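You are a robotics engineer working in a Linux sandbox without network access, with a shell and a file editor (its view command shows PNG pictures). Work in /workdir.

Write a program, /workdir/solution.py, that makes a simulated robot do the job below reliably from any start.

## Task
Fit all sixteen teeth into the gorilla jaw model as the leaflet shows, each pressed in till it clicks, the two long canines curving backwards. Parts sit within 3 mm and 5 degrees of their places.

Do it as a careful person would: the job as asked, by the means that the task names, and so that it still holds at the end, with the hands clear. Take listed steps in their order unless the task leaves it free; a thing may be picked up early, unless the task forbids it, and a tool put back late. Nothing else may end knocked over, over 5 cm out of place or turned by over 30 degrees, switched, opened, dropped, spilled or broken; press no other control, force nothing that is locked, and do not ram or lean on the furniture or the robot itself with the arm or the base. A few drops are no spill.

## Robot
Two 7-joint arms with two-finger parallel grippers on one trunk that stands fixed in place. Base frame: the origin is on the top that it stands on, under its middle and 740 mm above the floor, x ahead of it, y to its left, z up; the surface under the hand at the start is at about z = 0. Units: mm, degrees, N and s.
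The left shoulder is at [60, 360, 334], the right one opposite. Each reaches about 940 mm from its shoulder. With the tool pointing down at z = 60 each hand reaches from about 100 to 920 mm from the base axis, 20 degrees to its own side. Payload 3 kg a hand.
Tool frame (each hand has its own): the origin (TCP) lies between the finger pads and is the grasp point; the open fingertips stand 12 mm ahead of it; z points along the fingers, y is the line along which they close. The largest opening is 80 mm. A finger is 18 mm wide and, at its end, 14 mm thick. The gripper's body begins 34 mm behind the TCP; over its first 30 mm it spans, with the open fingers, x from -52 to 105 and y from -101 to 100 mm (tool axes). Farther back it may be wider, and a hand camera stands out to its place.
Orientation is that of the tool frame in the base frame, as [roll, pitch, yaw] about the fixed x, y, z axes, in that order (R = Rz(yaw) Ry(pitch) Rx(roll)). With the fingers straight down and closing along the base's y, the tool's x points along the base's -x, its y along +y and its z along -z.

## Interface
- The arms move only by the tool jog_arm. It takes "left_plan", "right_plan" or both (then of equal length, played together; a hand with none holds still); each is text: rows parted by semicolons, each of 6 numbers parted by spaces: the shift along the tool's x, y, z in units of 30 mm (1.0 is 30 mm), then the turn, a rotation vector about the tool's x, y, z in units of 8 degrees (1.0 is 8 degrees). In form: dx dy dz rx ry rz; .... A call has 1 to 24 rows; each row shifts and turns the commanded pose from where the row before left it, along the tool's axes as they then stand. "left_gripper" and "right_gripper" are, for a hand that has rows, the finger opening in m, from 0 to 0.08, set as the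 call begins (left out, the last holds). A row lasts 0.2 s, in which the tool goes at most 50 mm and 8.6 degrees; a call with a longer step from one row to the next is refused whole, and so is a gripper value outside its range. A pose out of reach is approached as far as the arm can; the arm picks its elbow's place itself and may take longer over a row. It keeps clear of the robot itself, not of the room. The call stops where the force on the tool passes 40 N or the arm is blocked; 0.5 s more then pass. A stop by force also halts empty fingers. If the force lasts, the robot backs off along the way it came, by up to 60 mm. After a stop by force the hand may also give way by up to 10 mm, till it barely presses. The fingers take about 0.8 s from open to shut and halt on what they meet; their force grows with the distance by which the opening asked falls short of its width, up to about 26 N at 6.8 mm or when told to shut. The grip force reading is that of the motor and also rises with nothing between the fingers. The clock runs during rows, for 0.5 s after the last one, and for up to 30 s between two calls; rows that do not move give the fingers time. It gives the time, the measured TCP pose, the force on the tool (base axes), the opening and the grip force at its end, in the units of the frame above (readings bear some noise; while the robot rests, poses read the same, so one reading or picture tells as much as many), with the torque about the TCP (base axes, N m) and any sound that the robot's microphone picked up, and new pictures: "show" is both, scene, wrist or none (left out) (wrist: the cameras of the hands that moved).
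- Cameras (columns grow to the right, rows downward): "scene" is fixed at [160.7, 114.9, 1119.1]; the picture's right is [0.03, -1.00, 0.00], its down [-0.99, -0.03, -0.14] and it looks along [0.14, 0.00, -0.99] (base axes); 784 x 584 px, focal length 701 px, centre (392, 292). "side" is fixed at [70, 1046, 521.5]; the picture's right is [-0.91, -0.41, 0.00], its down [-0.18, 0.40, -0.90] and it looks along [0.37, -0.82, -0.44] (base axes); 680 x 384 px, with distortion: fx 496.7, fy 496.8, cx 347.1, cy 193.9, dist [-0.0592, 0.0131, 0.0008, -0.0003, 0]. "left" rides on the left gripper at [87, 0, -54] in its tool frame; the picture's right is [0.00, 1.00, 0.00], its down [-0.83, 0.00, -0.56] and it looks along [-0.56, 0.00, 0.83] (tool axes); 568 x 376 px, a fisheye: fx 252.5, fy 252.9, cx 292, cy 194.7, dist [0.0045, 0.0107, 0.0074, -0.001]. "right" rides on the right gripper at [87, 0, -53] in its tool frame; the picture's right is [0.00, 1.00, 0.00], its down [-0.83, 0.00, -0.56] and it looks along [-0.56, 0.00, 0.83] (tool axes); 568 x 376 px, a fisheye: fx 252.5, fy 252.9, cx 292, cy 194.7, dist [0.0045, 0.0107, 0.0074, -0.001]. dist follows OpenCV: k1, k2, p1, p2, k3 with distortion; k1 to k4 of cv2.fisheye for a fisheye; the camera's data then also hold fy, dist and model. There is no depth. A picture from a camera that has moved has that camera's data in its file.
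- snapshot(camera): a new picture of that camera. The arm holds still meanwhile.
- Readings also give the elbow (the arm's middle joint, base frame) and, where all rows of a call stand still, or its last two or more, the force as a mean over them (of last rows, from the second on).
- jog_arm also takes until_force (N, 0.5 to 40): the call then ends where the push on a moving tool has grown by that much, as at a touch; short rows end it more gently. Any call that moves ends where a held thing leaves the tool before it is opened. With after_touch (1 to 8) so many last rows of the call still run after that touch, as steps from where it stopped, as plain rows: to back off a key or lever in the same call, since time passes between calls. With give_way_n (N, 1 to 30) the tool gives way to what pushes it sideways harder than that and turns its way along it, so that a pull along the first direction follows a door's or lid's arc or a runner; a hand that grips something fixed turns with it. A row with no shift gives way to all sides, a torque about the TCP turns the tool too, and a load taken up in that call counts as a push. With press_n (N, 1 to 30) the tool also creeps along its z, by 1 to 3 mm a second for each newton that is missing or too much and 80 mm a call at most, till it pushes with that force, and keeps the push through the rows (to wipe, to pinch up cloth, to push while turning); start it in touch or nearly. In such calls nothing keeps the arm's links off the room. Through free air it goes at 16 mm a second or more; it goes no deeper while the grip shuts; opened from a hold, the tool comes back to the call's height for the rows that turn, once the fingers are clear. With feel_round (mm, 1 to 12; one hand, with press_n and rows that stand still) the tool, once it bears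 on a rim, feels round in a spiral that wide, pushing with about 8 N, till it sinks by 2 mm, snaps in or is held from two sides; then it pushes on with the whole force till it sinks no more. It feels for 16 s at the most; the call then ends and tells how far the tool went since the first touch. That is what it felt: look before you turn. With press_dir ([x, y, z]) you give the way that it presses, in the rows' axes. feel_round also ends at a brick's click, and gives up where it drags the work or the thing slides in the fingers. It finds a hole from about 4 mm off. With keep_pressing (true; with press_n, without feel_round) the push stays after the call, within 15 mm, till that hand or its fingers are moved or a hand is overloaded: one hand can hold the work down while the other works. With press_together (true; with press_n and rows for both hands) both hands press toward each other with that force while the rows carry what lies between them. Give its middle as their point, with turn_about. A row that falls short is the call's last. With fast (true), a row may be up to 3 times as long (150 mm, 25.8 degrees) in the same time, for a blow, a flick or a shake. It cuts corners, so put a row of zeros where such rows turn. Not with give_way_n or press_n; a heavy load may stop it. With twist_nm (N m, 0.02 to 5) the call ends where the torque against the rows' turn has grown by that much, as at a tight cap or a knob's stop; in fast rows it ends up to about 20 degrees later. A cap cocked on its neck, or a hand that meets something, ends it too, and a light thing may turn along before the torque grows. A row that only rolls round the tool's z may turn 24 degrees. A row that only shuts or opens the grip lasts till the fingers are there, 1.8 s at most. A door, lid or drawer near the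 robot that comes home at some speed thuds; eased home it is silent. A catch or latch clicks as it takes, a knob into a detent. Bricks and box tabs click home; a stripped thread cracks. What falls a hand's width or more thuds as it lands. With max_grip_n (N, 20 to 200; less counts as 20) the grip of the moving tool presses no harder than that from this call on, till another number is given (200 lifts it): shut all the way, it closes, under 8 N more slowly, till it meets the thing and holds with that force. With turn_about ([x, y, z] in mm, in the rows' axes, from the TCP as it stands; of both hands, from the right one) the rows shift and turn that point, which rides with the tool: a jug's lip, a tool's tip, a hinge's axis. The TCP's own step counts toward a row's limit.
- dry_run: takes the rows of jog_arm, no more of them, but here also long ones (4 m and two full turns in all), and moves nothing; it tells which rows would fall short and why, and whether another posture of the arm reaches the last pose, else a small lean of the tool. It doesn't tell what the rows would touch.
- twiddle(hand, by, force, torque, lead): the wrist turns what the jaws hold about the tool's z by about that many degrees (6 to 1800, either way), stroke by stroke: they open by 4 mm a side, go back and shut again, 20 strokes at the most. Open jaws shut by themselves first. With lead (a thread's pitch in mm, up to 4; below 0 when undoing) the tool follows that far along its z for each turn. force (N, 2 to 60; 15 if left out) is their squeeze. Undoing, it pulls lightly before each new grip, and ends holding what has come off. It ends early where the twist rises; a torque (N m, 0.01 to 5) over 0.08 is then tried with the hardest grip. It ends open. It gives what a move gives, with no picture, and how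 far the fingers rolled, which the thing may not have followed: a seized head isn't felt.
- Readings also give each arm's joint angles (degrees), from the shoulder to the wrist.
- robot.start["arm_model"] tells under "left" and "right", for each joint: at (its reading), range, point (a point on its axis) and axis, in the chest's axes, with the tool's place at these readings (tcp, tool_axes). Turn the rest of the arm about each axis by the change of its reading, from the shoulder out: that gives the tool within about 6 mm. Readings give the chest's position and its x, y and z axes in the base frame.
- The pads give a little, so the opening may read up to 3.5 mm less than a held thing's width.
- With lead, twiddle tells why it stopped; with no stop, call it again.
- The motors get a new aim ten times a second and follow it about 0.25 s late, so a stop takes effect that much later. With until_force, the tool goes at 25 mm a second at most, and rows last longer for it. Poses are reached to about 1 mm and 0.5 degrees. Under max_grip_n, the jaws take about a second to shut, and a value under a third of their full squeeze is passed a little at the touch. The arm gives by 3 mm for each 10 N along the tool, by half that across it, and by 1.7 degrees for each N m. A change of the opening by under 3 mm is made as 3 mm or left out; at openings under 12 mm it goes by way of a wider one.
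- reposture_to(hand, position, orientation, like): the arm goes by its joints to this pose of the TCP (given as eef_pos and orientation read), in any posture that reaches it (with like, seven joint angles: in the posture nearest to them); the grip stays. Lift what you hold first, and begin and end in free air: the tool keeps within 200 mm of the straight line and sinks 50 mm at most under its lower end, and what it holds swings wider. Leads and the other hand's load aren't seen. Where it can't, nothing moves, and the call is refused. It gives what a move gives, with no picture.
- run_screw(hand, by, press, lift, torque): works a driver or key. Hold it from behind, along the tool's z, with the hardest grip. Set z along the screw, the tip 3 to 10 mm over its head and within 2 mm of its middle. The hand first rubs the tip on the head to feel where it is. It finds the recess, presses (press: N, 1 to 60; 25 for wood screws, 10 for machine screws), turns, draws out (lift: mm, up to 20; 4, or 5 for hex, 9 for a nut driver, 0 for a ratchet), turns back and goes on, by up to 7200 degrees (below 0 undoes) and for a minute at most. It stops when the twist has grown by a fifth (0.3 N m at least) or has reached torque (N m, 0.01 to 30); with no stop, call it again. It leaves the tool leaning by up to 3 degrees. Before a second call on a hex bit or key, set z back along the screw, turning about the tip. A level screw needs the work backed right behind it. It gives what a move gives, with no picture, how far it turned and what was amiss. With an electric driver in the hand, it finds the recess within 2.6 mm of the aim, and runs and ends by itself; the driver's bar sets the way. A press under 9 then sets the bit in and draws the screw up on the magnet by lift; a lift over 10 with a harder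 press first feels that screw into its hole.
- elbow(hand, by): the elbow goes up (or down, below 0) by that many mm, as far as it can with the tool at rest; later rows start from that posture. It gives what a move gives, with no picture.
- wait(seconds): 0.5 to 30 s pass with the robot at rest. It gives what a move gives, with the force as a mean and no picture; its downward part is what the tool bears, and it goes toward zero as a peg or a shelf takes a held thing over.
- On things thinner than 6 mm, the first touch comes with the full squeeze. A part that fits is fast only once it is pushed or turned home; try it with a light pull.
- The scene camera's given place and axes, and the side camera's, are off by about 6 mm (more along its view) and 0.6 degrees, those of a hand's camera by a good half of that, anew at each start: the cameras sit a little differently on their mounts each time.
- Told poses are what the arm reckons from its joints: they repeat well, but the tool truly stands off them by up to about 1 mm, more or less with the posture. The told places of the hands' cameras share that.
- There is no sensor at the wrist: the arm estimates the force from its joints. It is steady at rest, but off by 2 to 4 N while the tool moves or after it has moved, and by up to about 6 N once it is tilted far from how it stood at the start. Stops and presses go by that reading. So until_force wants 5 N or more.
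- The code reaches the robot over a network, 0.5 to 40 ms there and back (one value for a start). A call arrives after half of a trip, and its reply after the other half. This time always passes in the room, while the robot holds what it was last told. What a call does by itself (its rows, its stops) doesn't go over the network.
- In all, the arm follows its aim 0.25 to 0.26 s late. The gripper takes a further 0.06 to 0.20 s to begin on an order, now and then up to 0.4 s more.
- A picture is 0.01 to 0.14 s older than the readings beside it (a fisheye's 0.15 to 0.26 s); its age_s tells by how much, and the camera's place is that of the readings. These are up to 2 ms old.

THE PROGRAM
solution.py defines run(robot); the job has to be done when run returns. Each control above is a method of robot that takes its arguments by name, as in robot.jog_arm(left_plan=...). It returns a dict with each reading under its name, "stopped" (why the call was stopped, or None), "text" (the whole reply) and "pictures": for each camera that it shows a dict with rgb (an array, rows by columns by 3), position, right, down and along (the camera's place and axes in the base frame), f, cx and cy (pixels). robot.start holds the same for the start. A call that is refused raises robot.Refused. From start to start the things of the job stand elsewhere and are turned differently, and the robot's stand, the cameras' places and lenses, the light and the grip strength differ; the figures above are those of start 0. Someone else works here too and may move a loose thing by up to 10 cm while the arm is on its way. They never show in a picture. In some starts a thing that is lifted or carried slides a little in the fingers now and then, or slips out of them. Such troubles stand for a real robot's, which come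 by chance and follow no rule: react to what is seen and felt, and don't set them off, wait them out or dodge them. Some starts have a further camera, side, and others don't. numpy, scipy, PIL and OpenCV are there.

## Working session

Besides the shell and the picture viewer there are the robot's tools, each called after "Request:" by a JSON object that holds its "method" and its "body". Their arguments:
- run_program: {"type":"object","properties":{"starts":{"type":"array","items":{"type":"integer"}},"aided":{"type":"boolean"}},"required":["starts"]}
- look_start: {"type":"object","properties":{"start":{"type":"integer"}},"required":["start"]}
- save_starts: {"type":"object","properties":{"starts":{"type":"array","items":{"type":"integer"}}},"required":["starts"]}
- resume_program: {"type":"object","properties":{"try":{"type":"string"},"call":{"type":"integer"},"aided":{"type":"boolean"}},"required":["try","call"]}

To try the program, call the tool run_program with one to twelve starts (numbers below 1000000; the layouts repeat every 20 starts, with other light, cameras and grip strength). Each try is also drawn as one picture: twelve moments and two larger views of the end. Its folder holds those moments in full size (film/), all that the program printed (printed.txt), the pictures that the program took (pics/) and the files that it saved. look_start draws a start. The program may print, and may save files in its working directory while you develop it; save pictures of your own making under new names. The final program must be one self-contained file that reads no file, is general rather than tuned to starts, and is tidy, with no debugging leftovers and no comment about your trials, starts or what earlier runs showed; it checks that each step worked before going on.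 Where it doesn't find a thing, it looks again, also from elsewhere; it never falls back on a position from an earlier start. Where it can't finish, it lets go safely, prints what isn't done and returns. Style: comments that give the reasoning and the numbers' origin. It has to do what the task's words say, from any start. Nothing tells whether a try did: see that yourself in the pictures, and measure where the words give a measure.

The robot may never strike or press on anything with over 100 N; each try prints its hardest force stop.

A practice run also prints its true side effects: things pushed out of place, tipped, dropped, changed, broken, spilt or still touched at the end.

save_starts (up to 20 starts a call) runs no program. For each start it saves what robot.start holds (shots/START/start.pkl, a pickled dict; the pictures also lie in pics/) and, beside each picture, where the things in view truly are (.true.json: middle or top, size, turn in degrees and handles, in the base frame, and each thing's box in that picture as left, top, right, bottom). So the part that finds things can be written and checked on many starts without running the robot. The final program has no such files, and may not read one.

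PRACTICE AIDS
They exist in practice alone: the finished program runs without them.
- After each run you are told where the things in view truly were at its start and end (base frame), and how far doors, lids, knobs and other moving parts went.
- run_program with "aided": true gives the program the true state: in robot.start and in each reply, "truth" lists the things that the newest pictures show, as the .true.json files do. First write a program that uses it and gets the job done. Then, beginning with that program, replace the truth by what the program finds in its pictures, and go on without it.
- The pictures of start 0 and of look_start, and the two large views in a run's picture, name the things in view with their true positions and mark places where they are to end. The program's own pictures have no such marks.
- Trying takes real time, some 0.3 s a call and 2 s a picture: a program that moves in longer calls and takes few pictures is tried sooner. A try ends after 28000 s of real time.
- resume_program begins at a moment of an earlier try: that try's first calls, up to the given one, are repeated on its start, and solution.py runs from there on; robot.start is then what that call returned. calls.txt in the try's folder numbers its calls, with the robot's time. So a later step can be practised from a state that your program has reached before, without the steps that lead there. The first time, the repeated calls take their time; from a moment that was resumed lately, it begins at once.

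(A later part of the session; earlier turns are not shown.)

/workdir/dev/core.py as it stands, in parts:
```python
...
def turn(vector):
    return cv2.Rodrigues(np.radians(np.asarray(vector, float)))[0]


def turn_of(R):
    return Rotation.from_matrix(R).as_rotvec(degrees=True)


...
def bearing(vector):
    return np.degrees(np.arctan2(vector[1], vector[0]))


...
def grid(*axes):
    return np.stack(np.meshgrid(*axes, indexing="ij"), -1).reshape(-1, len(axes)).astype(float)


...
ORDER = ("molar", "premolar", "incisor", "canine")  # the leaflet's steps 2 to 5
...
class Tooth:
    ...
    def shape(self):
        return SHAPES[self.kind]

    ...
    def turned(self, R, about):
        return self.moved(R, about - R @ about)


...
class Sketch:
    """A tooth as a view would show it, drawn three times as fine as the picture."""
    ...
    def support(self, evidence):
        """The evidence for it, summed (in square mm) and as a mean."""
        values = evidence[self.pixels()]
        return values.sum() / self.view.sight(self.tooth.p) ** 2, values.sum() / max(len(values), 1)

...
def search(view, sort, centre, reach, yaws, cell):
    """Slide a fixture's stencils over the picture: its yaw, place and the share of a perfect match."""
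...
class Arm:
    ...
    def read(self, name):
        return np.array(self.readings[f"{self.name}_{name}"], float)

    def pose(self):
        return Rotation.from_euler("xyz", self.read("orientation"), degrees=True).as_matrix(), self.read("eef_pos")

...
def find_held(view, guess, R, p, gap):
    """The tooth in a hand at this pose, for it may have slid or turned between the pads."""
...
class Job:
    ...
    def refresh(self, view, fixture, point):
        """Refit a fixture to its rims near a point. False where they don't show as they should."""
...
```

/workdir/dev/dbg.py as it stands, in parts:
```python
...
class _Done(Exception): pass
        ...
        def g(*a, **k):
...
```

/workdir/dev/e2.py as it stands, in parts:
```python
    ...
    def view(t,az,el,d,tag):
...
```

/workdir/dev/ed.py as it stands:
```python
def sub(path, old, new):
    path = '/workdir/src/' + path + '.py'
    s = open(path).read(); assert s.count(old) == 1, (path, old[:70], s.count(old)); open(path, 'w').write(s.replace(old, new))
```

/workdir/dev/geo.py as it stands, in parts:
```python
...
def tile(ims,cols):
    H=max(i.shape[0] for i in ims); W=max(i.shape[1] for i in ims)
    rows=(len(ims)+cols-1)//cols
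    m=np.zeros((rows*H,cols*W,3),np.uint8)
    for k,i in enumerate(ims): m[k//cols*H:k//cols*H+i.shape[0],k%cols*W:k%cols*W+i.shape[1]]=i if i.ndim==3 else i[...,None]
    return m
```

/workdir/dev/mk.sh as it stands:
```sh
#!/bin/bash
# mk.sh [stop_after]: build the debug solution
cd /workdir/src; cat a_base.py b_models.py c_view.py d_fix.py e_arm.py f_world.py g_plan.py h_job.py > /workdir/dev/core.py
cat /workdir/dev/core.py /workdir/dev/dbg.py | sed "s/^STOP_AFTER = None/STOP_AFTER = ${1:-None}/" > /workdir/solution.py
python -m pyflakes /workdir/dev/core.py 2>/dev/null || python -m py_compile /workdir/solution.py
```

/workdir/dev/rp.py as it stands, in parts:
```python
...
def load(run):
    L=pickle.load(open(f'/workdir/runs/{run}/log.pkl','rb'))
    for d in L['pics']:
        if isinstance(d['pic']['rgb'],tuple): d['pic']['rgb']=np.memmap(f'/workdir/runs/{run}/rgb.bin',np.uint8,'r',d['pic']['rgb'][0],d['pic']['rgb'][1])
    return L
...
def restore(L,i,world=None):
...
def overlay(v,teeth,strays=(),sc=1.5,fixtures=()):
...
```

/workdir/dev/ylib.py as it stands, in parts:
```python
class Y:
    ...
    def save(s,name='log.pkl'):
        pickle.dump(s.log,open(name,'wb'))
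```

View /workdir/runs/027_start27/film.png

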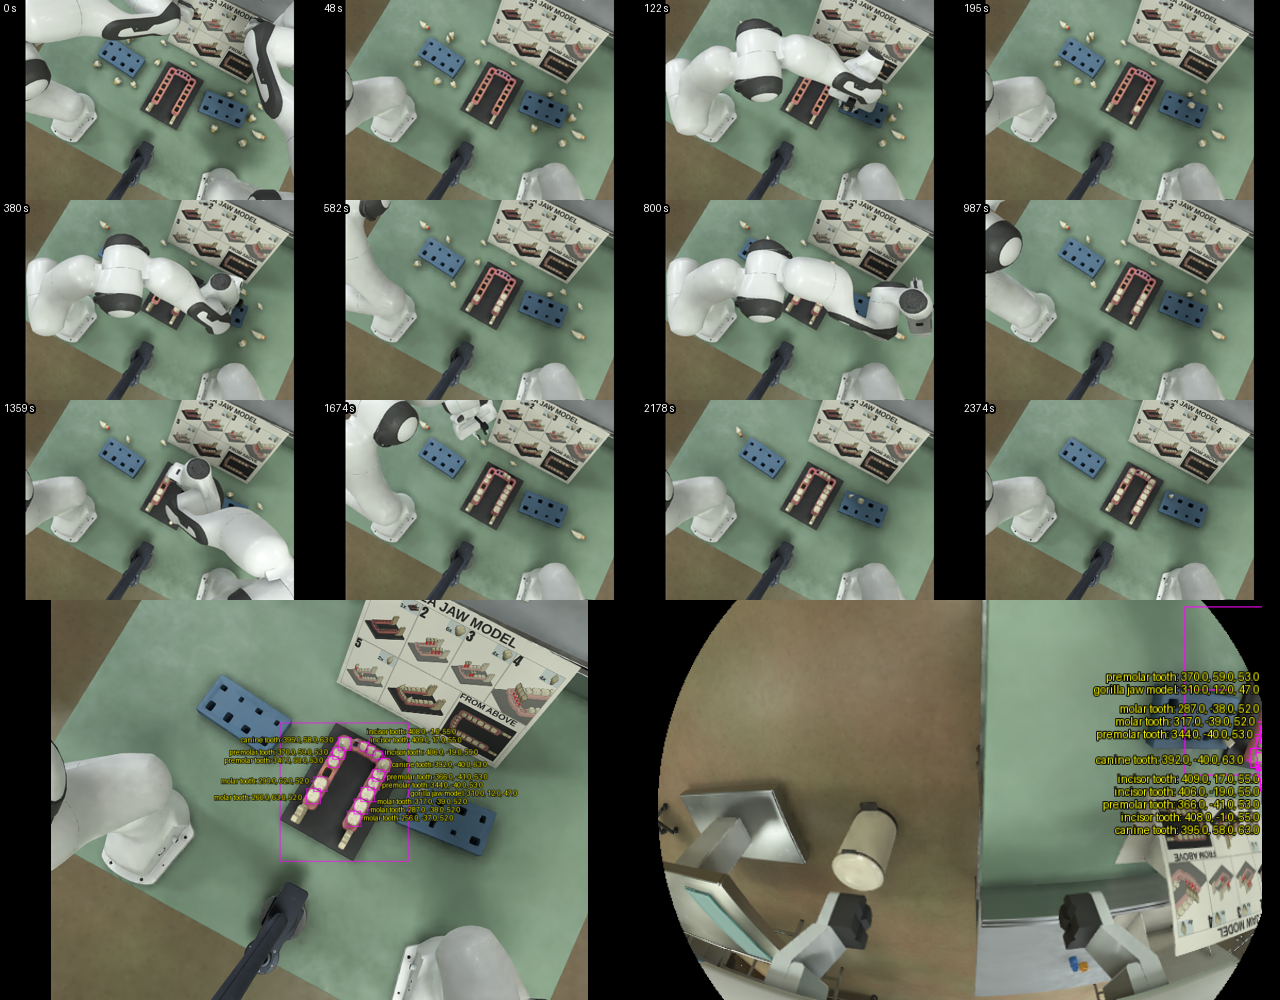

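```bash
cd /workdir; cat > dev/t18.py <<'EOF'
exec(open('/workdir/dev/rp.py').read().split("if __name__")[0])
import re,glob
rows=[]
for run in sorted(sum((glob.glob(f'/workdir/runs/{a}_*') for a in sys.argv[1].split(',')),[])):
    try: L=pickle.load(open(run+'/log.pkl','rb'))
    except Exception: continue
    T=open(run+'/log.txt').read().split('\n== ')[1:]
    for i,b in enumerate(T):
        m=re.search(r'pic (\d+) (\w+)\n(?:  refresh.*\n)*  took (\w+) mid=\[(.*?)\] tilt=(\d+) head=(\S+).*lean=(\d+) slack=(\S+) w=(\S+) .* gap (\S+)',b)
        if not m: continue
        d=L['pics'][int(m[1])]; R=Rotation.from_euler('xyz',d['read'][m[2]+'_orientation'],degrees=True).as_matrix()
        head=float(m[6]); ang=abs((bearing(R[:,1])-head+90)%180-90)
        bad='slip' if 'slipped' in b else 'force' if 'passed its limit' in b else 'miss' if 'fingers missed' in b else ''
        nxt=T[i+1] if i+1<len(T) else ''
        if not bad and b.startswith('shift') and "isn't where" in nxt: bad='(moved)'
        rows.append((b.split()[0],m[3],round(ang),int(m[7]),float(m[9]),float(m[10]),bad,run.split('/')[-1]))
import collections
for mv in ('stand_up','fit'):
    print(mv,collections.Counter((r[1],r[6]) for r in rows if r[0]==mv))
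print([ (r[0],r[1],r[6],r[7]) for r in rows if r[0]!='shift' and r[6]])
for k in ORDER:
    print(k); print('  '+'  '.join('%d/%d w%.0f>%.0f%s'%(r[2],r[3],r[4],r[5],(' '+r[6].upper()+r[7][-2:]) if r[6] else '')+';' for r in sorted((r for r in rows if r[0]=='shift' and r[1]==k),key=lambda r:r[2])))
EOF
python dev/t18.py 017,018,019,027
```

```text
stand_up Counter({('molar', ''): 190, ('premolar', ''): 128, ('incisor', ''): 123, ('canine', ''): 57, ('molar', 'slip'): 3, ('canine', 'slip'): 3, ('incisor', 'slip'): 1})
fit Counter({('molar', ''): 190, ('premolar', ''): 128, ('incisor', ''): 122, ('canine', ''): 63})
[('stand_up', 'molar', 'slip', '018_start10'), ('stand_up', 'canine', 'slip', '018_start10'), ('stand_up', 'molar', 'slip', '019_start16'), ('stand_up', 'incisor', 'slip', '019_start32'), ('stand_up', 'canine', 'slip', '019_start32'), ('stand_up', 'canine', 'slip', '027_start27'), ('stand_up', 'molar', 'slip', '027_start37')]
molar
  0/15 w36>34;  1/0 w32>31;  1/0 w36>34;  4/0 w32>31 FORCE37;  9/0 w37>36;  9/0 w37>36;  9/0 w32>31;  10/0 w37>35;  10/45 w37>36;  10/0 w37>35;  10/0 w37>35;  10/45 w37>36;  10/15 w37>36 SLIP40;  11/0 w37>35;  11/0 w37>36;  13/0 w37>36;  18/0 w38>36;  18/0 w35>28 SLIP16;  18/0 w32>30;  19/0 w38>36;  19/30 w35>33 (MOVED)36;  20/0 w38>36;  20/30 w38>36;  20/0 w38>36;  20/15 w35>31;  20/15 w38>36;  20/15 w38>36;  20/15 w35>32 SLIP48;  20/30 w35>32 FORCE48;  22/0 w37>36;  29/15 w37>34;  30/0 w37>35;  38/0 w35>34;  39/0 w35>34;  39/0 w35>33;  40/0 w35>34;  40/0 w35>33;  40/30 w35>34;  41/0 w35>34;  41/30 w31>26;  50/30 w30>29;  50/15 w33>30;  50/45 w33>32 SLIP27;  69/0 w28>26;  69/0 w31>29;  69/15 w30>29;  69/0 w30>28;  69/0 w28>26;  70/30 w28>26;  70/0 w30>29;  70/0 w28>26;  70/0 w28>26;  70/0 w30>29;  70/30 w31>29;  70/15 w30>29;  70/15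 w28>27;  70/30 w28>26;  70/0 w30>29;  70/15 w30>28;  70/15 w30>28;  70/15 w28>26;  71/30 w28>26;  71/30 w28>26;  71/30 w28>26;  71/15 w28>27;  71/0 w30>29;  71/15 w31>29;  71/0 w31>29;  72/30 w28>26;  73/0 w31>29;  73/15 w30>29;  78/0 w30>28;  79/30 w30>28;  79/0 w30>28;  79/30 w30>28;  79/45 w27>25;  80/0 w27>25;  80/30 w30>28;  80/45 w27>25;  80/45 w27>25;  84/0 w27>25;  89/0 w26>25;  89/0 w26>25;  89/0 w29>28;  89/0 w26>25;  89/0 w26>25;  89/0 w26>25;  90/0 w29>28;  90/0 w26>25;  90/30 w26>25;  90/45 w29>27;  90/15 w29>28;  90/15 w29>28;  90/0 w26>25;  90/15 w29>28;  90/15 w26>25;  90/0 w26>25;  90/15 w29>28;  90/30 w27>25;  90/0 w26>25;
premolar
  0/0 w36>35;  1/0 w36>35;  9/30 w37>35;  9/0 w37>36;  10/15 w37>36;  10/0 w37>36;  11/30 w37>36;  11/0 w37>36;  11/15 w37>36;  11/15 w37>36;  11/15 w37>36;  20/0 w37>36;  20/15 w37>36;  20/15 w20>20;  20/15 w37>36;  21/0 w37>36;  30/45 w30>24;  33/0 w36>34;  40/30 w26>25;  40/30 w26>24;  50/30 w26>24;  50/30 w26>24;  51/30 w26>24;  51/30 w26>24;  59/15 w26>24;  59/15 w26>24;  60/0 w26>24;  60/15 w26>24;  60/15 w26>24;  60/15 w26>24;  60/15 w26>24;  60/15 w26>24;  61/15 w26>24;  61/15 w26>24;  69/30 w25>23;  70/30 w25>22;  70/0 w25>23;  70/0 w25>23;  70/0 w25>23;  70/30 w25>22;  70/0 w25>23;  70/30 w25>22;  70/45 w25>23;  70/30 w25>22;  70/15 w25>23;  70/45 w25>23;  70/30 w25>24;  71/30 w25>23;  71/0 w25>23;  79/15 w24>22;  80/0 w24>22;  80/0 w24>22;  80/0 w24>22;  80/0 w24>22;  80/0 w24>22;  80/0 w24>22;  80/30 w24>22;  89/30 w23>21;  89/0 w23>22;  89/0 w23>22;  89/0 w23>22;  89/0 w23>22;  89/15 w23>22;  89/15 w23>21;  89/0 w23>22;  90/0 w23>22;  90/0 w23>22;  90/0 w23>22;  90/30 w23>22;  90/0 w23>22;  90/0 w23>22;  90/0 w23>22;  90/30 w23>22;  90/15 w23>22;  90/0 w23>22;  90/0 w23>22;  90/0 w23>22;  90/0 w23>22;
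incisor
  0/0 w40>39;  0/0 w40>39;  0/0 w40>39;  0/0 w40>39;  0/45 w40>39;  0/0 w40>39;  0/45 w39>38;  1/0 w40>39;  1/0 w40>39;  1/0 w40>39;  1/0 w40>39;  1/30 w40>38;  1/0 w40>39;  2/0 w40>39 SLIP43;  9/30 w24>22;  10/15 w40>38;  10/0 w40>38;  11/0 w40>39;  18/30 w24>23;  19/30 w24>22;  19/30 w24>23;  19/15 w38>37;  20/0 w40>39;  20/30 w24>23;  20/30 w38>37;  20/0 w40>39;  20/15 w38>37;  20/30 w24>22;  20/15 w40>39;  20/30 w24>23;  20/0 w40>39;  21/0 w39>37;  21/30 w40>39;  40/0 w27>25;  62/15 w19>17;  70/30 w18>17;  70/30 w18>16;  71/30 w18>16;  71/30 w18>16;  79/0 w18>16;  79/0 w18>16;  80/0 w11>10;  80/15 w16>13;  80/0 w18>16;  80/15 w18>16;  82/0 w18>16;  88/30 w17>15;  88/30 w16>14;  89/30 w17>15;  89/0 w16>14;  89/0 w17>15;  89/30 w15>13;  89/0 w16>14;  89/30 w16>14;  89/45 w16>14;  89/0 w17>15;  89/0 w16>15;  89/30 w16>15;  89/15 w16>14;  89/0 w17>16;  89/15 w16>14;  89/15 w17>15;  89/15 w16>14;  89/30 w15>14;  89/15 w15>13;  89/0 w17>15;  90/0 w17>16;  90/0 w16>15;  90/0 w16>14;  90/0 w17>16;  90/30 w16>14;  90/30 w15>14;  90/0 w17>15;  90/15 w16>14;  90/15 w17>16;  90/0 w17>16;  90/15 w15>13;  90/0 w17>15;  90/0 w16>14;  90/0 w17>15;  90/0 w17>16;  90/30 w16>14;  90/45 w16>15;  90/30 w16>14;  90/15 w17>15;  90/0 w17>15;  90/15 w16>15 SLIP37;  90/15 w15>13;  90/15 w16>14;  90/0 w17>15;  90/0 w17>15;  90/0 w17>15;  90/0 w17>16;
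canine
  11/30 w58>38 (MOVED)t3;  19/30 w43>24;  20/30 w52>25;  50/45 w29>26;  60/30 w29>26;  60/0 w29>27;  60/45 w28>25;  60/15 w29>26;  60/45 w28>26;  60/0 w29>27;  70/0 w28>26;  70/15 w27>26;  70/15 w27>26;  70/15 w28>26;  71/0 w27>26;  79/0 w27>25;  80/30 w26>25;  80/0 w18>17;  80/45 w27>26;  80/0 w18>17;  85/0 w26>25;  87/15 w26>24;  88/0 w26>25;  89/0 w26>25;  89/0 w26>25;  89/30 w26>25;  89/0 w26>25;  89/15 w26>25;  89/15 w24>23 SLIP27;  89/0 w26>25;  89/15 w26>25;  90/0 w26>25;  90/30 w26>25;  90/0 w26>25;  90/0 w26>25;  90/0 w26>25;  90/30 w26>25;  90/0 w26>25;  90/0 w26>25;  90/30 w26>25;  90/0 w26>25;  90/0 w26>25;  90/30 w26>24;  90/0 w26>25;  90/0 w26>25;  90/30 w26>25;  90/0 w26>25;  90/0 w26>25;
```

```bash
cd /workdir; grep -n -A22 "== stand_up incisor mid=\[500.  240.    [78]" runs/027_start27/log.txt | tail -26 | cut -c1-230; python dev/rp.py 027_start27 157,158,159,160,161,162 3 2.2 170,120,400,330
```

```text
490-   [994] jog_arm right p=[409.3  19.9  67.8] F=[-2.4 -1.1  4.8] gap=15.7 heard=None stop=None
491-   [995] jog_arm right p=[409.3  19.9  67.7] F=[-4.  -3.1  9.7] gap=15.7 heard=None stop=None
--
512:== stand_up incisor mid=[500.  240.    7.6] tilt=85 head=55 floor=0.0 trust=0.50 fail=2 t=1826 cpu=267 MB=340
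513-   [1037] pic 157 left
514-  took incisor mid=[499.6 240.4   7.4] tilt=86 head=55 floor=0.0 trust=1.58 fail=2 left p=[501.3 242.9  16.5] lean=45 slack=5.5 w=17.0 cost=5.0 drop=0.0 gap 15.9 
515-   [1048] pic 158 left
516-  in hand: shift [ 1.8 -0.9  7.5] turn [-26.9  -1.7 -28.2] support 0.74 
517-  refresh Rack True [-1.2 -0.5  0.3] -0.12
518-   [1052] pic 159 left
519-  in hand: shift [ 0.3 -0.2 -0. ] turn [0.4 0.2 0.3] support 0.81 
520-  refresh Rack True [ 0.3  0.7 -0.2] -0.08
521-  bring left p=[ 386.  -149.    47.3] lean=40 slack=4.0 w=17.0 cost=3.8 drop=3.0 hole=(75,-26)
522-   [1053] jog_arm left p=[ 386.1 -149.5   86.1] F=[-0.7 -1.2 -0.9] gap=15.4 heard=None stop=None
523-   [1054] jog_arm left p=[ 385.6 -148.6   50.8] F=[ 0.3 -0.3  0.6] gap=15.4 heard=None stop=stopped in row 2 (left hand): the force on the tool changed by as much as was asked; the commanded pose now lies on the row's line, as
524-   [1055] jog_arm left p=[ 385.6 -148.6   50.8] F=[ 0.7 -0.6  0. ] gap=25.4 heard=None stop=None
525-== fit incisor mid=[ 376.5 -141.3   33.5] tilt=0 head=0 floor=0.0 trust=0.50 fail=3 t=1870 cpu=269 MB=340
526-   [1059] pic 160 left
527-  refresh Rack True [1. 0. 0.] 0.22
528-!! SETBACK advance the incisor isn't where it was
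529-PRINT Beginning anew: the incisor isn't where it was.
530-   [1063] pic 161 left
531-  refresh Rack True [-0.8  0.4  0.6] -0.18
532-   [1066] pic 162 left
533-  refresh Rack True [ 1.3 -0.5  0.2] 0.09
534-== fit incisor mid=[ 378.5 -142.5   34.3] tilt=1 head=-2 floor=0.0 trust=0.48 fail=4 t=1886 cpu=271 MB=340
```

View /workdir/v/o.png

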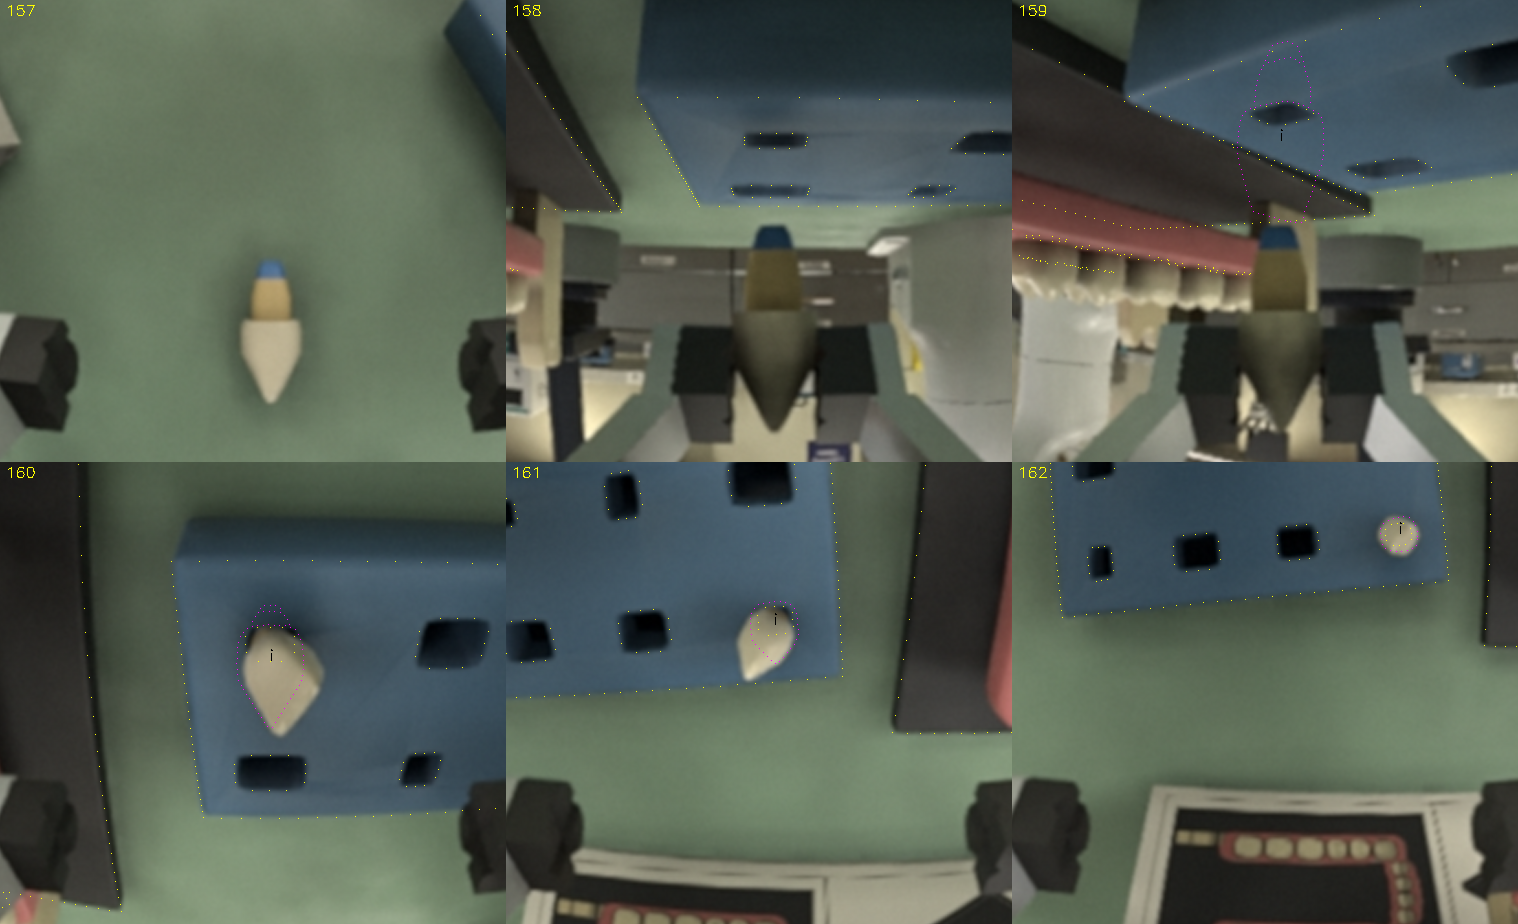

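```bash
cd /workdir; cat src/c_view.py
```

```text
# ---------------------------------------------------------------- pictures

# Colours as log(R/G), log(B/G) and log brightness, each less the mat's own: that
# takes out the light and the camera's cast. Mean and spread of each material.
PALETTE = [
    ("mat", (0, 0, -.1), (.03, .035, .3)),
    ("rack", (-.13, .33, -.25), (.07, .06, .3)),
    ("gum", (.65, .14, 0), (.15, .07, .3)),
    ("dark", (.12, .15, -1.1), (.15, .15, .35)),
    ("grey", (.16, .15, .1), (.03, .025, .35)),
    ("ivory", (.18, .07, .25), (.035, .04, .3)),
    ("ivory", (.14, -.04, -.4), (.04, .04, .35)),  # in shade, lit by the mat
    ("root", (.28, -.16, .05), (.05, .08, .3)),
    ("root", (.23, -.22, -.35), (.05, .06, .3)),
    ("yellow", (.33, -.55, -.1), (.06, .2, .3)),
    ("green", (-.22, -.2, -.4), (.12, .08, .3)),
    ("blue", (-.3, .5, -.5), (.1, .1, .3)),
    ("red", (.8, -.02, -.4), (.2, .08, .3)),
]
TIPS = ("yellow", "green", "blue", "red")
LABELS = ("none", "under", "ivory", "root") + TIPS


def colours(rgb):
    logs = np.log(cv2.GaussianBlur(rgb, (0, 0), .6) + 8)  # the 8 quiets the grain of dark pixels
    return np.dstack([logs[..., 0] - logs[..., 1], logs[..., 2] - logs[..., 1], logs.mean(-1)])


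def mat_colour(rgb):
    """The commonest greenish colour in a picture that looks down on the table."""
    pixels = colours(rgb)[::4, ::4].reshape(-1, 3)
    pixels = pixels[(pixels[:, 0] < -.02) & (pixels[:, 1] < -.02) & (pixels[:, 2] > 3.7)]  # greenish and lit
    if len(pixels) < 100:
        raise Setback("the picture shows next to nothing of the mat")
    mat = np.median(pixels, 0)
    for _ in range(3):
        mat = np.median(pixels[np.argsort(length(pixels[:, :2] - mat[:2]))[:len(pixels) // 2]], 0)
    return mat


def classify(rgb, mat):
    """For each material, how likely each pixel is to show it."""
    pixels, odds = colours(rgb), {}
    for name, mean, spread in PALETTE:
        off = (pixels - np.float32(mat + mean)) / np.float32(spread)
        density = (1 + np.einsum("ijk,ijk->ij", off, off) / 5) ** -4 / np.float32(np.prod(spread))  # long-tailed
        odds[name] = odds.get(name, 0) + density
    total = sum(odds.values())
    return {name: value / total for name, value in odds.items()}


def sample(image, uv):
    uv = uv.astype(np.float32)
    return cv2.remap(image, uv[..., 0], uv[..., 1], cv2.INTER_LINEAR)


def blocked(eye, points, solids):
    """Which points lie behind or inside the solids, each a pose and boxes in its frame."""
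    hit = np.zeros(len(points), bool)
    for R, p, boxes in solids:
        start = (eye - p) @ R
        shares = (boxes[:, :, None] - start) / ((points - eye) @ R + 1e-9)
        enter, leave = shares.min(1).max(-1), shares.max(1).min(-1)
        hit |= ((enter < leave) & (enter < .99) & (leave > 0)).any(0)
    return hit


class View:
    """A picture with its camera. mount is the camera's shift and turn from its told place."""

    def __init__(self, picture, mount=np.zeros(6), mat=None):
        self.rgb = picture["rgb"].astype(np.float32)
        self.told_p = np.array(picture["position"], float)
        self.told_R = Rotation.from_matrix(np.c_[picture["right"], picture["down"], picture["along"]]).as_matrix()
        self.focal = np.array([picture["f"], picture.get("fy", picture["f"])])
        self.centre = np.array([picture["cx"], picture["cy"]])
        self.fisheye = np.r_[picture["dist"][::-1], 1] if picture.get("model") == "fisheye" else None
        self.remount(mount)
        self.mat = mat_colour(self.rgb) if mat is None else mat
        self.shows = shows = classify(self.rgb, self.mat)
        self.hand = []  # the hand's own solids, where it is in the picture
        # What a pixel says for (above 0) or against each label of a drawn tooth. Another tooth
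        # colour counts little against it, for blur mixes them, and so does a rack, which may hide it.
        tips = sum(shows[name] for name in TIPS)
        base = .7 * (shows["ivory"] + shows["root"] + shows["rack"] + shows["grey"]) - 1
        self.evidence = np.dstack([0 * base, 0 * base] + [base + .7 * tips + 1.3 * shows[n] for n in LABELS[2:4]]
                                  + [base - 2 * tips + 6 * shows[n] for n in TIPS])

    def remount(self, mount):
        self.R, self.p = self.told_R @ turn(mount[3:]), self.told_p + self.told_R @ mount[:3]

    def project(self, points):
        local = (points - self.p) @ self.R
        if self.fisheye is None:
            return local[..., :2] / local[..., 2:] * self.focal + self.centre
        radius = length(local[..., :2]) + 1e-9
        angle = np.arctan2(radius, local[..., 2])
        scale = angle * np.polyval(self.fisheye, angle * angle) / radius
        return local[..., :2] * scale[..., None] * self.focal + self.centre

    def ray(self, uv):
        flat = (uv - self.centre) / self.focal
        radius = length(flat)[..., None] + 1e-9
        angle = np.arctan(radius) if self.fisheye is None else radius
        for _ in range(0 if self.fisheye is None else 6):
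            angle = radius / np.polyval(self.fisheye, angle * angle)
        return np.concatenate([flat / radius * np.sin(angle), np.cos(angle)], -1) @ self.R.T

    def on_level(self, uv, z):
        ray = self.ray(uv)
        return self.p + ray * (z - self.p[2]) / np.minimum(ray[..., 2:], -1e-3)

    def sight(self, points):
        """Pixels per mm."""
        return self.focal[0] / length(points - self.p)

    def frames(self, points, margin=6):
        uv, (height, width) = self.project(points), self.rgb.shape[:2]
        inside = ((uv > margin) & (uv < np.array([width, height]) - margin)).all(-1)
        if self.fisheye is not None:  # the image circle's rim, and the hand's body at the bottom
            inside &= (length(uv - self.centre) < 275 - margin) & (uv[..., 1] < .9 * height - margin)
        return inside

    def plain(self, tooth, solids):
        """The share of a tooth's crown that is in plain view."""
        points = tooth.skin()[tooth.shape.skin[:, 2] > 2][::4]
        return (self.frames(points) & ~blocked(self.p, points, solids + self.hand)).mean()

    def slopes(self, points, normals):
        """How far each point's pixel goes along its normal for a step along x, y and z."""
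        return ((self.project(points[:, None] + .01 * np.eye(3)) - self.project(points)[:, None])
                * normals[:, None]).sum(-1) / .01

    def scan(self, image, uv, normals, reach):
        """The image along short lines across an edge, in quarter pixels, with 3 px extra each end."""
        return sample(image, uv[:, None] + np.arange(-4 * reach - 12, 4 * reach + 13)[:, None] / 4 * normals[:, None])


def peaks(strength, gate):
    """On each scan line, the offset (px) and strength of the best step that the gate lets pass."""
    rows, middle = np.arange(len(strength)), strength.shape[1] // 2
    best = (strength * gate)[:, 12:-12].argmax(1) + 12
    for _ in range(4):  # the gate only picks the step; its place is the strength's own peak
        best = best + np.sign(strength[rows, best + 1] - strength[rows, best - 1]).astype(int) * (
            np.maximum(strength[rows, best + 1], strength[rows, best - 1]) > strength[rows, best])
    before, top, after = (strength[rows, best + i] for i in (-1, 0, 1))
    fine = np.clip((before - after) / np.minimum(2 * (before - 2 * top + after), -1e-6), -1, 1)
    return (best - middle + fine) / 4, np.where(top >= np.maximum(before, after), top * gate[rows, best], 0)


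def steps_in(profile):
    """Change per pixel along scan lines."""
    return 4 * ndimage.gaussian_filter1d(profile, 2.5, axis=1, order=1)


def edge_weight(off, reach):
    """Edges are good to about half a pixel; those far off are likely something else's."""
    return 4 / (1 + (off / (.25 * reach)) ** 2)


# ---------------------------------------------------------------- finding teeth

def draw(shape, uv, eye_z, size):
    """Labels of a tooth whose vertices fall on uv, far pieces first, and each piece's outline."""
    order = (shape.tip, "root", "ivory") if eye_z > 0 else (
        (shape.tip, "ivory", "under", "root") if eye_z > shape.vertices[0, 2] else ("ivory", "under", "root", shape.tip))
    image, hulls = np.zeros(size[::-1], np.uint8), []
    for depth, name in enumerate(order):
        for colour, first, last in zip(shape.colours, shape.starts, shape.starts[1:]):
            if colour == name:
                hull = cv2.convexHull(uv[first:last].astype(np.float32), returnPoints=False)[:, 0] + first
                cv2.fillConvexPoly(image, np.round(uv[hull] * 16).astype(np.int32), LABELS.index(name), shift=4)
                hulls.append((hull, LABELS.index(name), [0] + [LABELS.index(n) for n in order[:depth]]))
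    return image, hulls


class Sketch:
    """A tooth as a view would show it, drawn three times as fine as the picture."""

    def __init__(self, view, tooth):
        self.view, self.tooth = view, tooth
        self.points = tooth.shape.vertices @ tooth.R.T + tooth.p
        self.uv = view.project(self.points)
        self.corner = np.floor(self.uv.min(0)) - 4
        size = (3 * (self.uv.max(0) - self.corner + 4)).astype(int)
        self.image, self.hulls = draw(tooth.shape, 3 * (self.uv - self.corner), (view.p - tooth.p) @ tooth.R[:, 2], size)

    def pixels(self):
        """Rows, columns and labels of the picture's pixels that it covers."""
        rows, columns = np.nonzero(self.image[::3, ::3])
        labels = self.image[3 * rows, 3 * columns]
        rows, columns = rows + int(self.corner[1]), columns + int(self.corner[0])
        keep = (rows >= 0) & (rows < self.view.rgb.shape[0]) & (columns >= 0) & (columns < self.view.rgb.shape[1])
        return rows[keep], columns[keep], labels[keep]

    def support(self, evidence):
        """The evidence for it, summed (in square mm) and as a mean."""
        values = evidence[self.pixels()]
        return values.sum() / self.view.sight(self.tooth.p) ** 2, values.sum() / max(len(values), 1)

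    def edges(self, reach, solids):
        """Points on its visible borders, their normals, the way to the picture's edge, and if there is one."""
        def label_at(uv):
            return self.image[tuple(np.round(3 * (uv - self.corner)).astype(int).T[::-1])]

        found = []
        for hull, label, behind in self.hulls:
            sides = self.uv[np.roll(hull, -1)] - self.uv[hull]
            run = np.cumsum(length(sides))
            marks = np.arange(1, run[-1], 2.5)
            i = np.searchsorted(run, marks)
            share = 1 - (run[i] - marks)[:, None] / length(sides[i])[:, None]
            uv, normals = self.uv[hull[i]] + share * sides[i], unit(sides[i])[:, ::-1] * (1, -1)
            seen = ((label_at(uv - .8 * normals) == label) & np.isin(label_at(uv + .5 * normals), behind)
                    & (label_at(uv + 2 * normals) != label) & (label > 1))
            points = self.points[hull[i]] * (1 - share) + self.points[np.roll(hull, -1)[i]] * share
            found.append((points[seen], normals[seen], np.full(seen.sum(), label)))
        points, normals, labels = map(np.concatenate, zip(*found))
        view = self.view
        seen = view.frames(points, 3) & ~blocked(view.p, points, solids)
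        points, normals, labels = points[seen], normals[seen], labels[seen]
        if not len(points):
            return points, normals, np.zeros(0), np.zeros(0, bool)
        uv = view.project(points)
        colour = view.scan(view.rgb, uv, normals, reach)
        grey = colour.mean(-1, keepdims=True)  # hue counts more: shadows change only the grey
        strength = length(steps_in(np.concatenate([grey, 2.5 * (colour - grey)], -1)))
        own = np.zeros_like(strength)
        for label in set(labels):
            these = labels == label
            own[these] = view.scan(view.shows[LABELS[label]], uv[these], normals[these], reach)
        # A true border has the piece's colour 2 px inside and something else 2 px outside.
        off, strength = peaks(strength, (.3 + np.roll(own, 8, 1)) * (1.3 - np.roll(own, -8, 1)) / 1.69)
        return points, normals, off, strength > 1.5


def fit_tooth(view, guess, spread, solids=(), axes=np.eye(3), reaches=(5, 4, 3, 2, 2)):
    """Move a tooth till its outline lies on the picture's edges.

    spread tells how far it may be from the guess, along and about the axes.
    Returns the tooth and the share of its outline that has an edge within a pixel or 0.6 mm.
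    """
    tooth, frame = guess, np.kron(np.eye(2), axes)
    prior = frame @ np.diag(1 / np.square(spread)) @ frame.T
    for reach in reaches:
        points, normals, off, found = Sketch(view, tooth).edges(reach, [*solids, *view.hand])
        slopes = view.slopes(points, normals)
        J = np.hstack([slopes, np.radians(np.cross(points - tooth.middle, slopes))])
        weight = found * edge_weight(off, reach) / 4  # neighbouring points err alike: four count as one
        back = np.r_[guess.middle - tooth.middle, turn_of(guess.R @ tooth.R.T)]
        change = np.linalg.solve(prior + J.T @ (J * weight[:, None]), prior @ back + J.T @ (weight * off))
        met = (found & (abs(off) < max(1, .6 * view.sight(tooth.p)))).sum() / max(len(off), 15)
        tooth = tooth.turned(turn(change[3:]), tooth.middle).moved(np.eye(3), change[:3])
    return tooth, met


LYING = (8, 8, .8, 5, 5, 20)      # only its place on the floor and its heading are open
STANDING = (1, 1, .4, 3, 3, 3)    # the play of a tooth in its hole
FAINT = .65                       # pixels per mm under which the kinds can't be told apart


class Finder:
    """Finds lying teeth by comparing the picture with drawings of every way that they can lie."""
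    CELL, SIDE, SHIFT = 2., 41, 6  # drawings of 41 cells of 2 mm hold a canine; they slide 6 cells each way

    def __init__(self):
        self.poses, self.banks = [], {}
        for kind, shape in SHAPES.items():
            for (tilt, roll), heading in itertools.product(shape.rests, range(0, 360, 15)):
                R = rz(heading) @ rx(tilt) @ rz(roll)
                p = -shape.waist * R[:, 2] * (1, 1, 0) - (shape.vertices @ R[2]).min() * UP
                self.poses.append(Tooth(kind, R, p))

    def bank(self, slope):
        """The drawings as seen along +y, looking down by slope."""
        if slope not in self.banks:
            axes, images = rx(-90 - slope), []
            for tooth in self.poses:
                uv = (tooth.shape.vertices @ tooth.R.T + tooth.p - tooth.middle) @ axes[:, :2] / self.CELL
                images.append(draw(tooth.shape, uv + self.SIDE // 2, -axes[:, 2] @ tooth.R[:, 2], (self.SIDE,) * 2)[0])
            self.banks[slope] = np.array(images)[:, None] == np.arange(2, len(LABELS))[:, None, None]
        return np.float32(self.banks[slope].reshape(len(self.poses), -1))

    def guesses(self, view, evidence, pixel, floor):
        """The drawings that best explain the picture round a pixel, as teeth on that floor."""
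        ray = view.ray(pixel)
        facing, slope = rz(bearing(ray) - 90), np.degrees(np.arcsin(-ray[2]))
        axes = (facing @ rx(-90 - slope))[:, :2]
        cells = np.arange(-(self.SIDE // 2) - self.SHIFT, self.SIDE // 2 + self.SHIFT + 1) * self.CELL
        plane = view.on_level(pixel, floor + 12) + np.dstack(np.meshgrid(cells, cells)) @ axes.T
        uv = view.project(plane)
        patch = np.array([sample(np.ascontiguousarray(evidence[..., i]), uv) for i in range(2, len(LABELS))])
        windows = np.lib.stride_tricks.sliding_window_view(patch, (self.SIDE, self.SIDE), (1, 2))
        count = 2 * self.SHIFT + 1
        scores = windows.transpose(1, 2, 0, 3, 4).reshape(count * count, -1) @ self.bank(15 * round(slope / 15)).T
        picked = []
        for i in np.argsort(-scores.max(0)):
            tooth = self.poses[i]
            if len(picked) == 5 or scores[:, i].max() < .6 * scores.max():
                break
            # A few unlike ones: no more than three of a kind, and none that only differs by a step in heading.
            alike = [t for t in picked if t.kind == tooth.kind]
            if len(alike) < 3 and all(length(turn_of(facing @ tooth.R @ t.R.T)) > 32 for t in alike):
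                row, column = np.array(divmod(scores[:, i].argmax(), count)) + self.SIDE // 2
                middle = view.on_level(uv[row, column], floor + tooth.middle[2])
                picked.append(replace(tooth.moved(facing, middle - tooth.middle), floor=floor))
        return picked

    def find(self, view, world, known):
        """The loose teeth in a view, save the known ones, and balls for what looks like tooth but fits none."""
        evidence, solids, teeth, strays = view.evidence.copy(), world.solids(), [], []
        left = cv2.morphologyEx(np.uint8(view.shows["ivory"] > .5), cv2.MORPH_OPEN, np.ones((3, 3))) > 0
        points = view.on_level(np.argwhere(left)[:, ::-1], 0)
        pale = world.pale_solids()
        before = [tooth.solid(2) for tooth in world.teeth if view.plain(tooth, pale) > .5]  # ivory on ivory
        left[left] = (world.on_table(points) & (view.sight(points) > FAINT) & view.frames(points)
                      & ~blocked(view.p, points, view.hand)
                      & (~blocked(view.p, points, pale) | blocked(view.p, points, before)))

        def explain(tooth):
            rows, columns, _ = Sketch(view, tooth).pixels()
            evidence[rows, columns] = np.minimum(evidence[rows, columns], -.2)
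            covered = np.zeros(left.shape, np.uint8)
            covered[rows, columns] = 1
            left[cv2.dilate(covered, np.ones((5, 5))) > 0] = False

        for tooth in known:
            explain(tooth)
        for _ in range(40):
            untried = np.uint8(left)
            for stray in strays:
                cv2.circle(untried, np.int32(view.project(stray[:3])).tolist(), int(stray[3] * view.sight(stray[:3])), 0, -1)
            # Begin at the thickest patch of ivory; even an incisor on its side is 10 mm wide.
            depth = cv2.distanceTransform(untried, cv2.DIST_L2, 3)
            if depth.max() < 2.5:
                break
            pixel = np.array(np.unravel_index(depth.argmax(), depth.shape)[::-1])
            floors = world.floors(view, pixel)
            spot = view.on_level(pixel, max(floors) + 12)
            if depth.max() > 3 * view.sight(spot):
                lying = [t for t in world.teeth if t.tilt >= 30 and blocked(view.p, view.on_level(pixel[None], 0), [t.solid(2)])]
                lying += [guess for floor in floors for guess in self.guesses(view, evidence, pixel, floor)]
                options = [(guess, STANDING) for guess in world.standing(view, pixel)] + [(t, LYING) for t in lying]
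                tooth = self.best_fit(view, evidence, options, world, solids)
                if tooth is None:
                    strays.append(np.r_[spot, depth.max() / view.sight(spot) + 4])
                    continue
                teeth.append(tooth)
                explain(tooth)
                strays = [stray for stray in strays if length(stray[:3] - spot) > 45]  # these may make sense now
            left &= cv2.circle(np.zeros(left.shape, np.uint8), pixel.tolist(), int(depth.max()) + 2, 1, -1) == 0
        return teeth, strays

    @staticmethod
    def best_fit(view, evidence, options, world, solids):
        best, best_score = None, 0
        for guess, spread in options:
            tooth, met = fit_tooth(view, guess, spread, solids, reaches=(4, 3, 2, 2))
            total, mean = Sketch(view, tooth).support(evidence)
            if mean > .3 and met > .5 and total * met > best_score and world.has_room(tooth):
                best, best_score = tooth, total * met
                tooth.trust = float(view.sight(tooth.p) * met ** 2 * view.plain(tooth, solids) ** 2)
        return best
```

```bash
cd /workdir; cat > dev/t19.py <<'EOF'
exec(open('/workdir/dev/rp.py').read().split("if __name__")[0])
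run,i=sys.argv[1],int(sys.argv[2]); L=load(run); job,arm,v=restore(L,i); g=Tooth(*L['pics'][i]['held']); R,p=arm.pose(); gap=float(arm.read('finger_gap'))
fit0=fit_tooth; seen=[]
def fit_tooth(view,start,spread,**k):
    t,met=fit0(view,start,spread,**k); tot,mean=Sketch(view,t).support(view.evidence); loc=(t.shape.vertices@t.R.T+t.p-p)@R
    w=np.ptp(loc[(abs(loc[:,0])<10)&(loc[:,2]<12),1]) if ((abs(loc[:,0])<10)&(loc[:,2]<12)).any() else 0
    print('shift',(t.middle-g.middle)@R,'turn',turn_of(t.R@g.R.T)@R,'met %.2f tot %.0f mean %.2f w %.1f gap %.1f'%(met,tot,mean,w,gap)); seen.append(t); return t,met
t=find_held(v,g,R,p,gap)
ims=[overlay(v,[x],sc=5)[150*5:290*5,240*5:340*5] for x in (g,seen[0],t)]
geo.save('/workdir/v/o.png',geo.tile(ims,3))
EOF
python dev/t19.py 027_start27 158
```

```text
shift [1.2 1.2 1.9] turn [ 6.3  0.  -3.4] met 0.40 tot 286 mean 0.60 w 17.5 gap 15.4
shift [2.4 1.  1.3] turn [ 6.9 -2.1 -2.5] met 0.41 tot 295 mean 0.62 w 17.6 gap 15.4
shift [3.8 1.4 0.3] turn [ 8.  -1.1 -3.1] met 0.38 tot 293 mean 0.61 w 17.8 gap 15.4
shift [-0.5 -0.6  9.9] turn [-27.7   2.1 -28.7] met 0.81 tot 470 mean 0.85 w 12.3 gap 15.4
shift [-0.5  0.2 10.1] turn [28.   2.8 28.1] met 0.73 tot 464 mean 0.84 w 12.3 gap 15.4
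shift [-0.6  0.2 10.1] turn [27.5  1.4 28.1] met 0.75 tot 470 mean 0.84 w 12.3 gap 15.4
shift [ 1.9 -0.   7.4] turn [26.6 -1.3 29.7] met 0.72 tot 467 mean 0.84 w 17.0 gap 15.4
shift [ 0.2 -0.8  9.2] turn [-26.5  -3.  -29. ] met 0.72 tot 472 mean 0.85 w 15.0 gap 15.4
shift [ 1.8 -0.3  7.6] turn [26.4  0.2 30.2] met 0.75 tot 464 mean 0.83 w 17.0 gap 15.4
shift [ 1.8 -0.9  7.5] turn [-26.9  -1.7 -28.2] met 0.84 tot 465 mean 0.84 w 17.0 gap 15.4
shift [ 1.5 -0.8  8. ] turn [-27.2  -0.1 -28.4] met 0.83 tot 461 mean 0.83 w 15.9 gap 15.4
```

View /workdir/v/o.png

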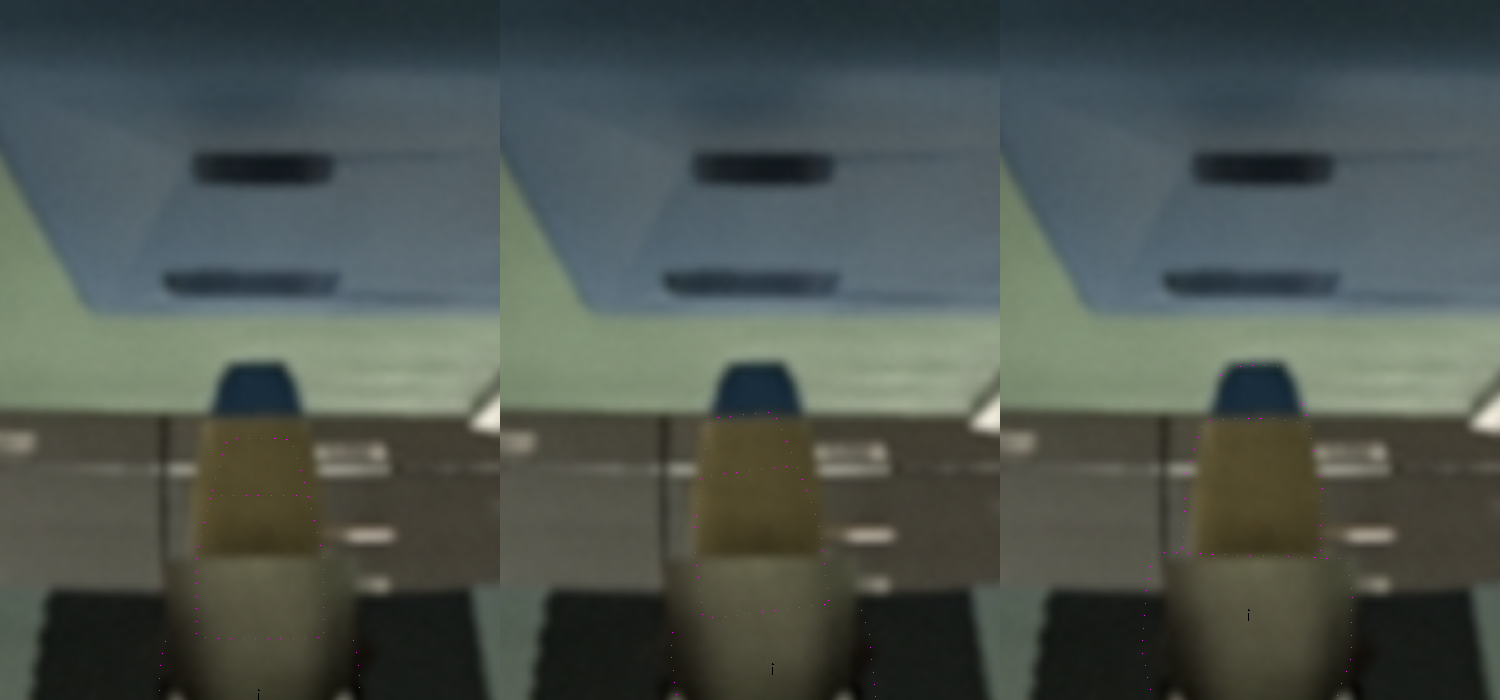

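```bash
cd /workdir; python - <<'EOF'
import sys; sys.path.insert(0,'/workdir/dev')
from ed import sub
sub('h_job','''    starts = [guess.turned(turn(roll * guess.R[:, 2]), guess.p).turned(turn(pitch * R[:, 1]), guess.middle)
              .moved(np.eye(3), R @ (x, 0, z)) for x, z, pitch, roll in itertools.product(
                  range(-12, 13, 4), range(-8, 13, 4), range(-45, 46, 15), (0, -40, 40))]
    starts = [guess, tooth] + sorted(starts, key=lambda start: -Sketch(view, start).support(view.evidence)[0])[:8]
''','''    starts = [guess, tooth]
    for roll, count in ((0, 6), (-40, 2), (40, 2)):  # taken by two corners, it rolls till its sides lie on the pads
        rolled = guess.turned(turn(roll * guess.R[:, 2]), guess.p)
        moved = [rolled.turned(turn(pitch * R[:, 1]), guess.middle).moved(np.eye(3), R @ (x, 0, z))
                 for x, z, pitch in grid(range(-12, 13, 4), range(-8, 13, 4), range(-45, 46, 15))]
        starts += sorted(moved, key=lambda start: -Sketch(view, start).support(view.evidence)[0])[:count]
''')
EOF
bash dev/mk.sh; python dev/t19.py 027_start27 158; grep -h "in hand" runs/01[789]*/log.txt runs/027*/log.txt | python -c "
import sys,re,numpy as np
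n=0
for l in sys.stdin:
    m=re.search(r'shift \[(.*?)\] turn \[(.*?)\] support (\S+)(.*)',l); s=np.array(m[1].split(),float); t=np.array(m[2].split(),float); n+=1
    if np.linalg.norm(s)>3.5 or np.linalg.norm(t)>14: print(s,t,m[3],m[4][:50])
print(n)"
```

```text
shift [1.2 1.2 1.9] turn [ 6.3  0.  -3.4] met 0.40 tot 286 mean 0.60 w 17.5 gap 15.4
shift [2.4 1.  1.3] turn [ 6.9 -2.1 -2.5] met 0.41 tot 295 mean 0.62 w 17.6 gap 15.4
shift [3.8 1.4 0.3] turn [ 8.  -1.1 -3.1] met 0.38 tot 293 mean 0.61 w 17.8 gap 15.4
shift [ 3.8 -0.1  5.6] turn [ 0.6 -1.  -0.2] met 0.97 tot 415 mean 0.88 w 16.8 gap 15.4
shift [ 4.1 -0.1  5.2] turn [ 0.5 -1.5 -0.3] met 0.95 tot 413 mean 0.88 w 16.8 gap 15.4
shift [ 4.2 -0.1  5.1] turn [ 0.4 -2.1 -0.4] met 0.95 tot 413 mean 0.88 w 16.8 gap 15.4
shift [ 4.5 -0.1  4.9] turn [ 0.3 -2.4 -0.4] met 0.95 tot 413 mean 0.88 w 16.8 gap 15.4
shift [ 4.7 -0.1  4.7] turn [ 0.3 -2.7 -0.5] met 0.95 tot 412 mean 0.88 w 16.8 gap 15.4
shift [ 3.9 -0.1  5.4] turn [ 0.5 -1.7 -0.3] met 0.99 tot 416 mean 0.89 w 16.8 gap 15.4
shift [-0.5  0.2 10.1] turn [28.   2.8 28.1] met 0.73 tot 464 mean 0.84 w 12.3 gap 15.4
shift [-0.6  0.2 10.1] turn [27.5  1.4 28.1] met 0.75 tot 470 mean 0.84 w 12.3 gap 15.4
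shift [-0.5 -0.6  9.9] turn [-27.7   2.1 -28.7] met 0.81 tot 470 mean 0.85 w 12.3 gap 15.4
shift [ 0.2 -0.8  9.2] turn [-26.5  -3.  -29. ] met 0.72 tot 472 mean 0.85 w 15.0 gap 15.4
[ 3.1 -0.1  1.9] [-1.3  1.5  0.3] 0.91   | err=[ 0.2 -0.2 -0.2] true c tilt=2
[-2.3  0.4  3.1] [1.1 3.3 1.6] 0.99   | err=[-0.6  3.  -1.4] true p tilt=13
[ 3.2 -0.5 -2.2] [ 3.2  2.8 -0.6] 0.72   | err=[-3.9 -1.5  2.2] true m tilt=1
[ 2.5 -0.   2.7] [-1.4  0.7 -0.1] 0.84   | err=[ 1.  -0.1 -0.1] true c tilt=2
[-6.1 -0.3  1.3] [-1.5 -3.9 -2.1] 0.73   | err=[-4.7  0.9  1.1] true i tilt=9
[ 1.8 -0.9  7.5] [-26.9  -1.7 -28.2] 0.74  
[-3.2  0.9  3.1] [ 0.6  0.1 -0.9] 1.00  
[0.5 0.5 4.2] [1.5 0.4 0.9] 0.72  
1011
```

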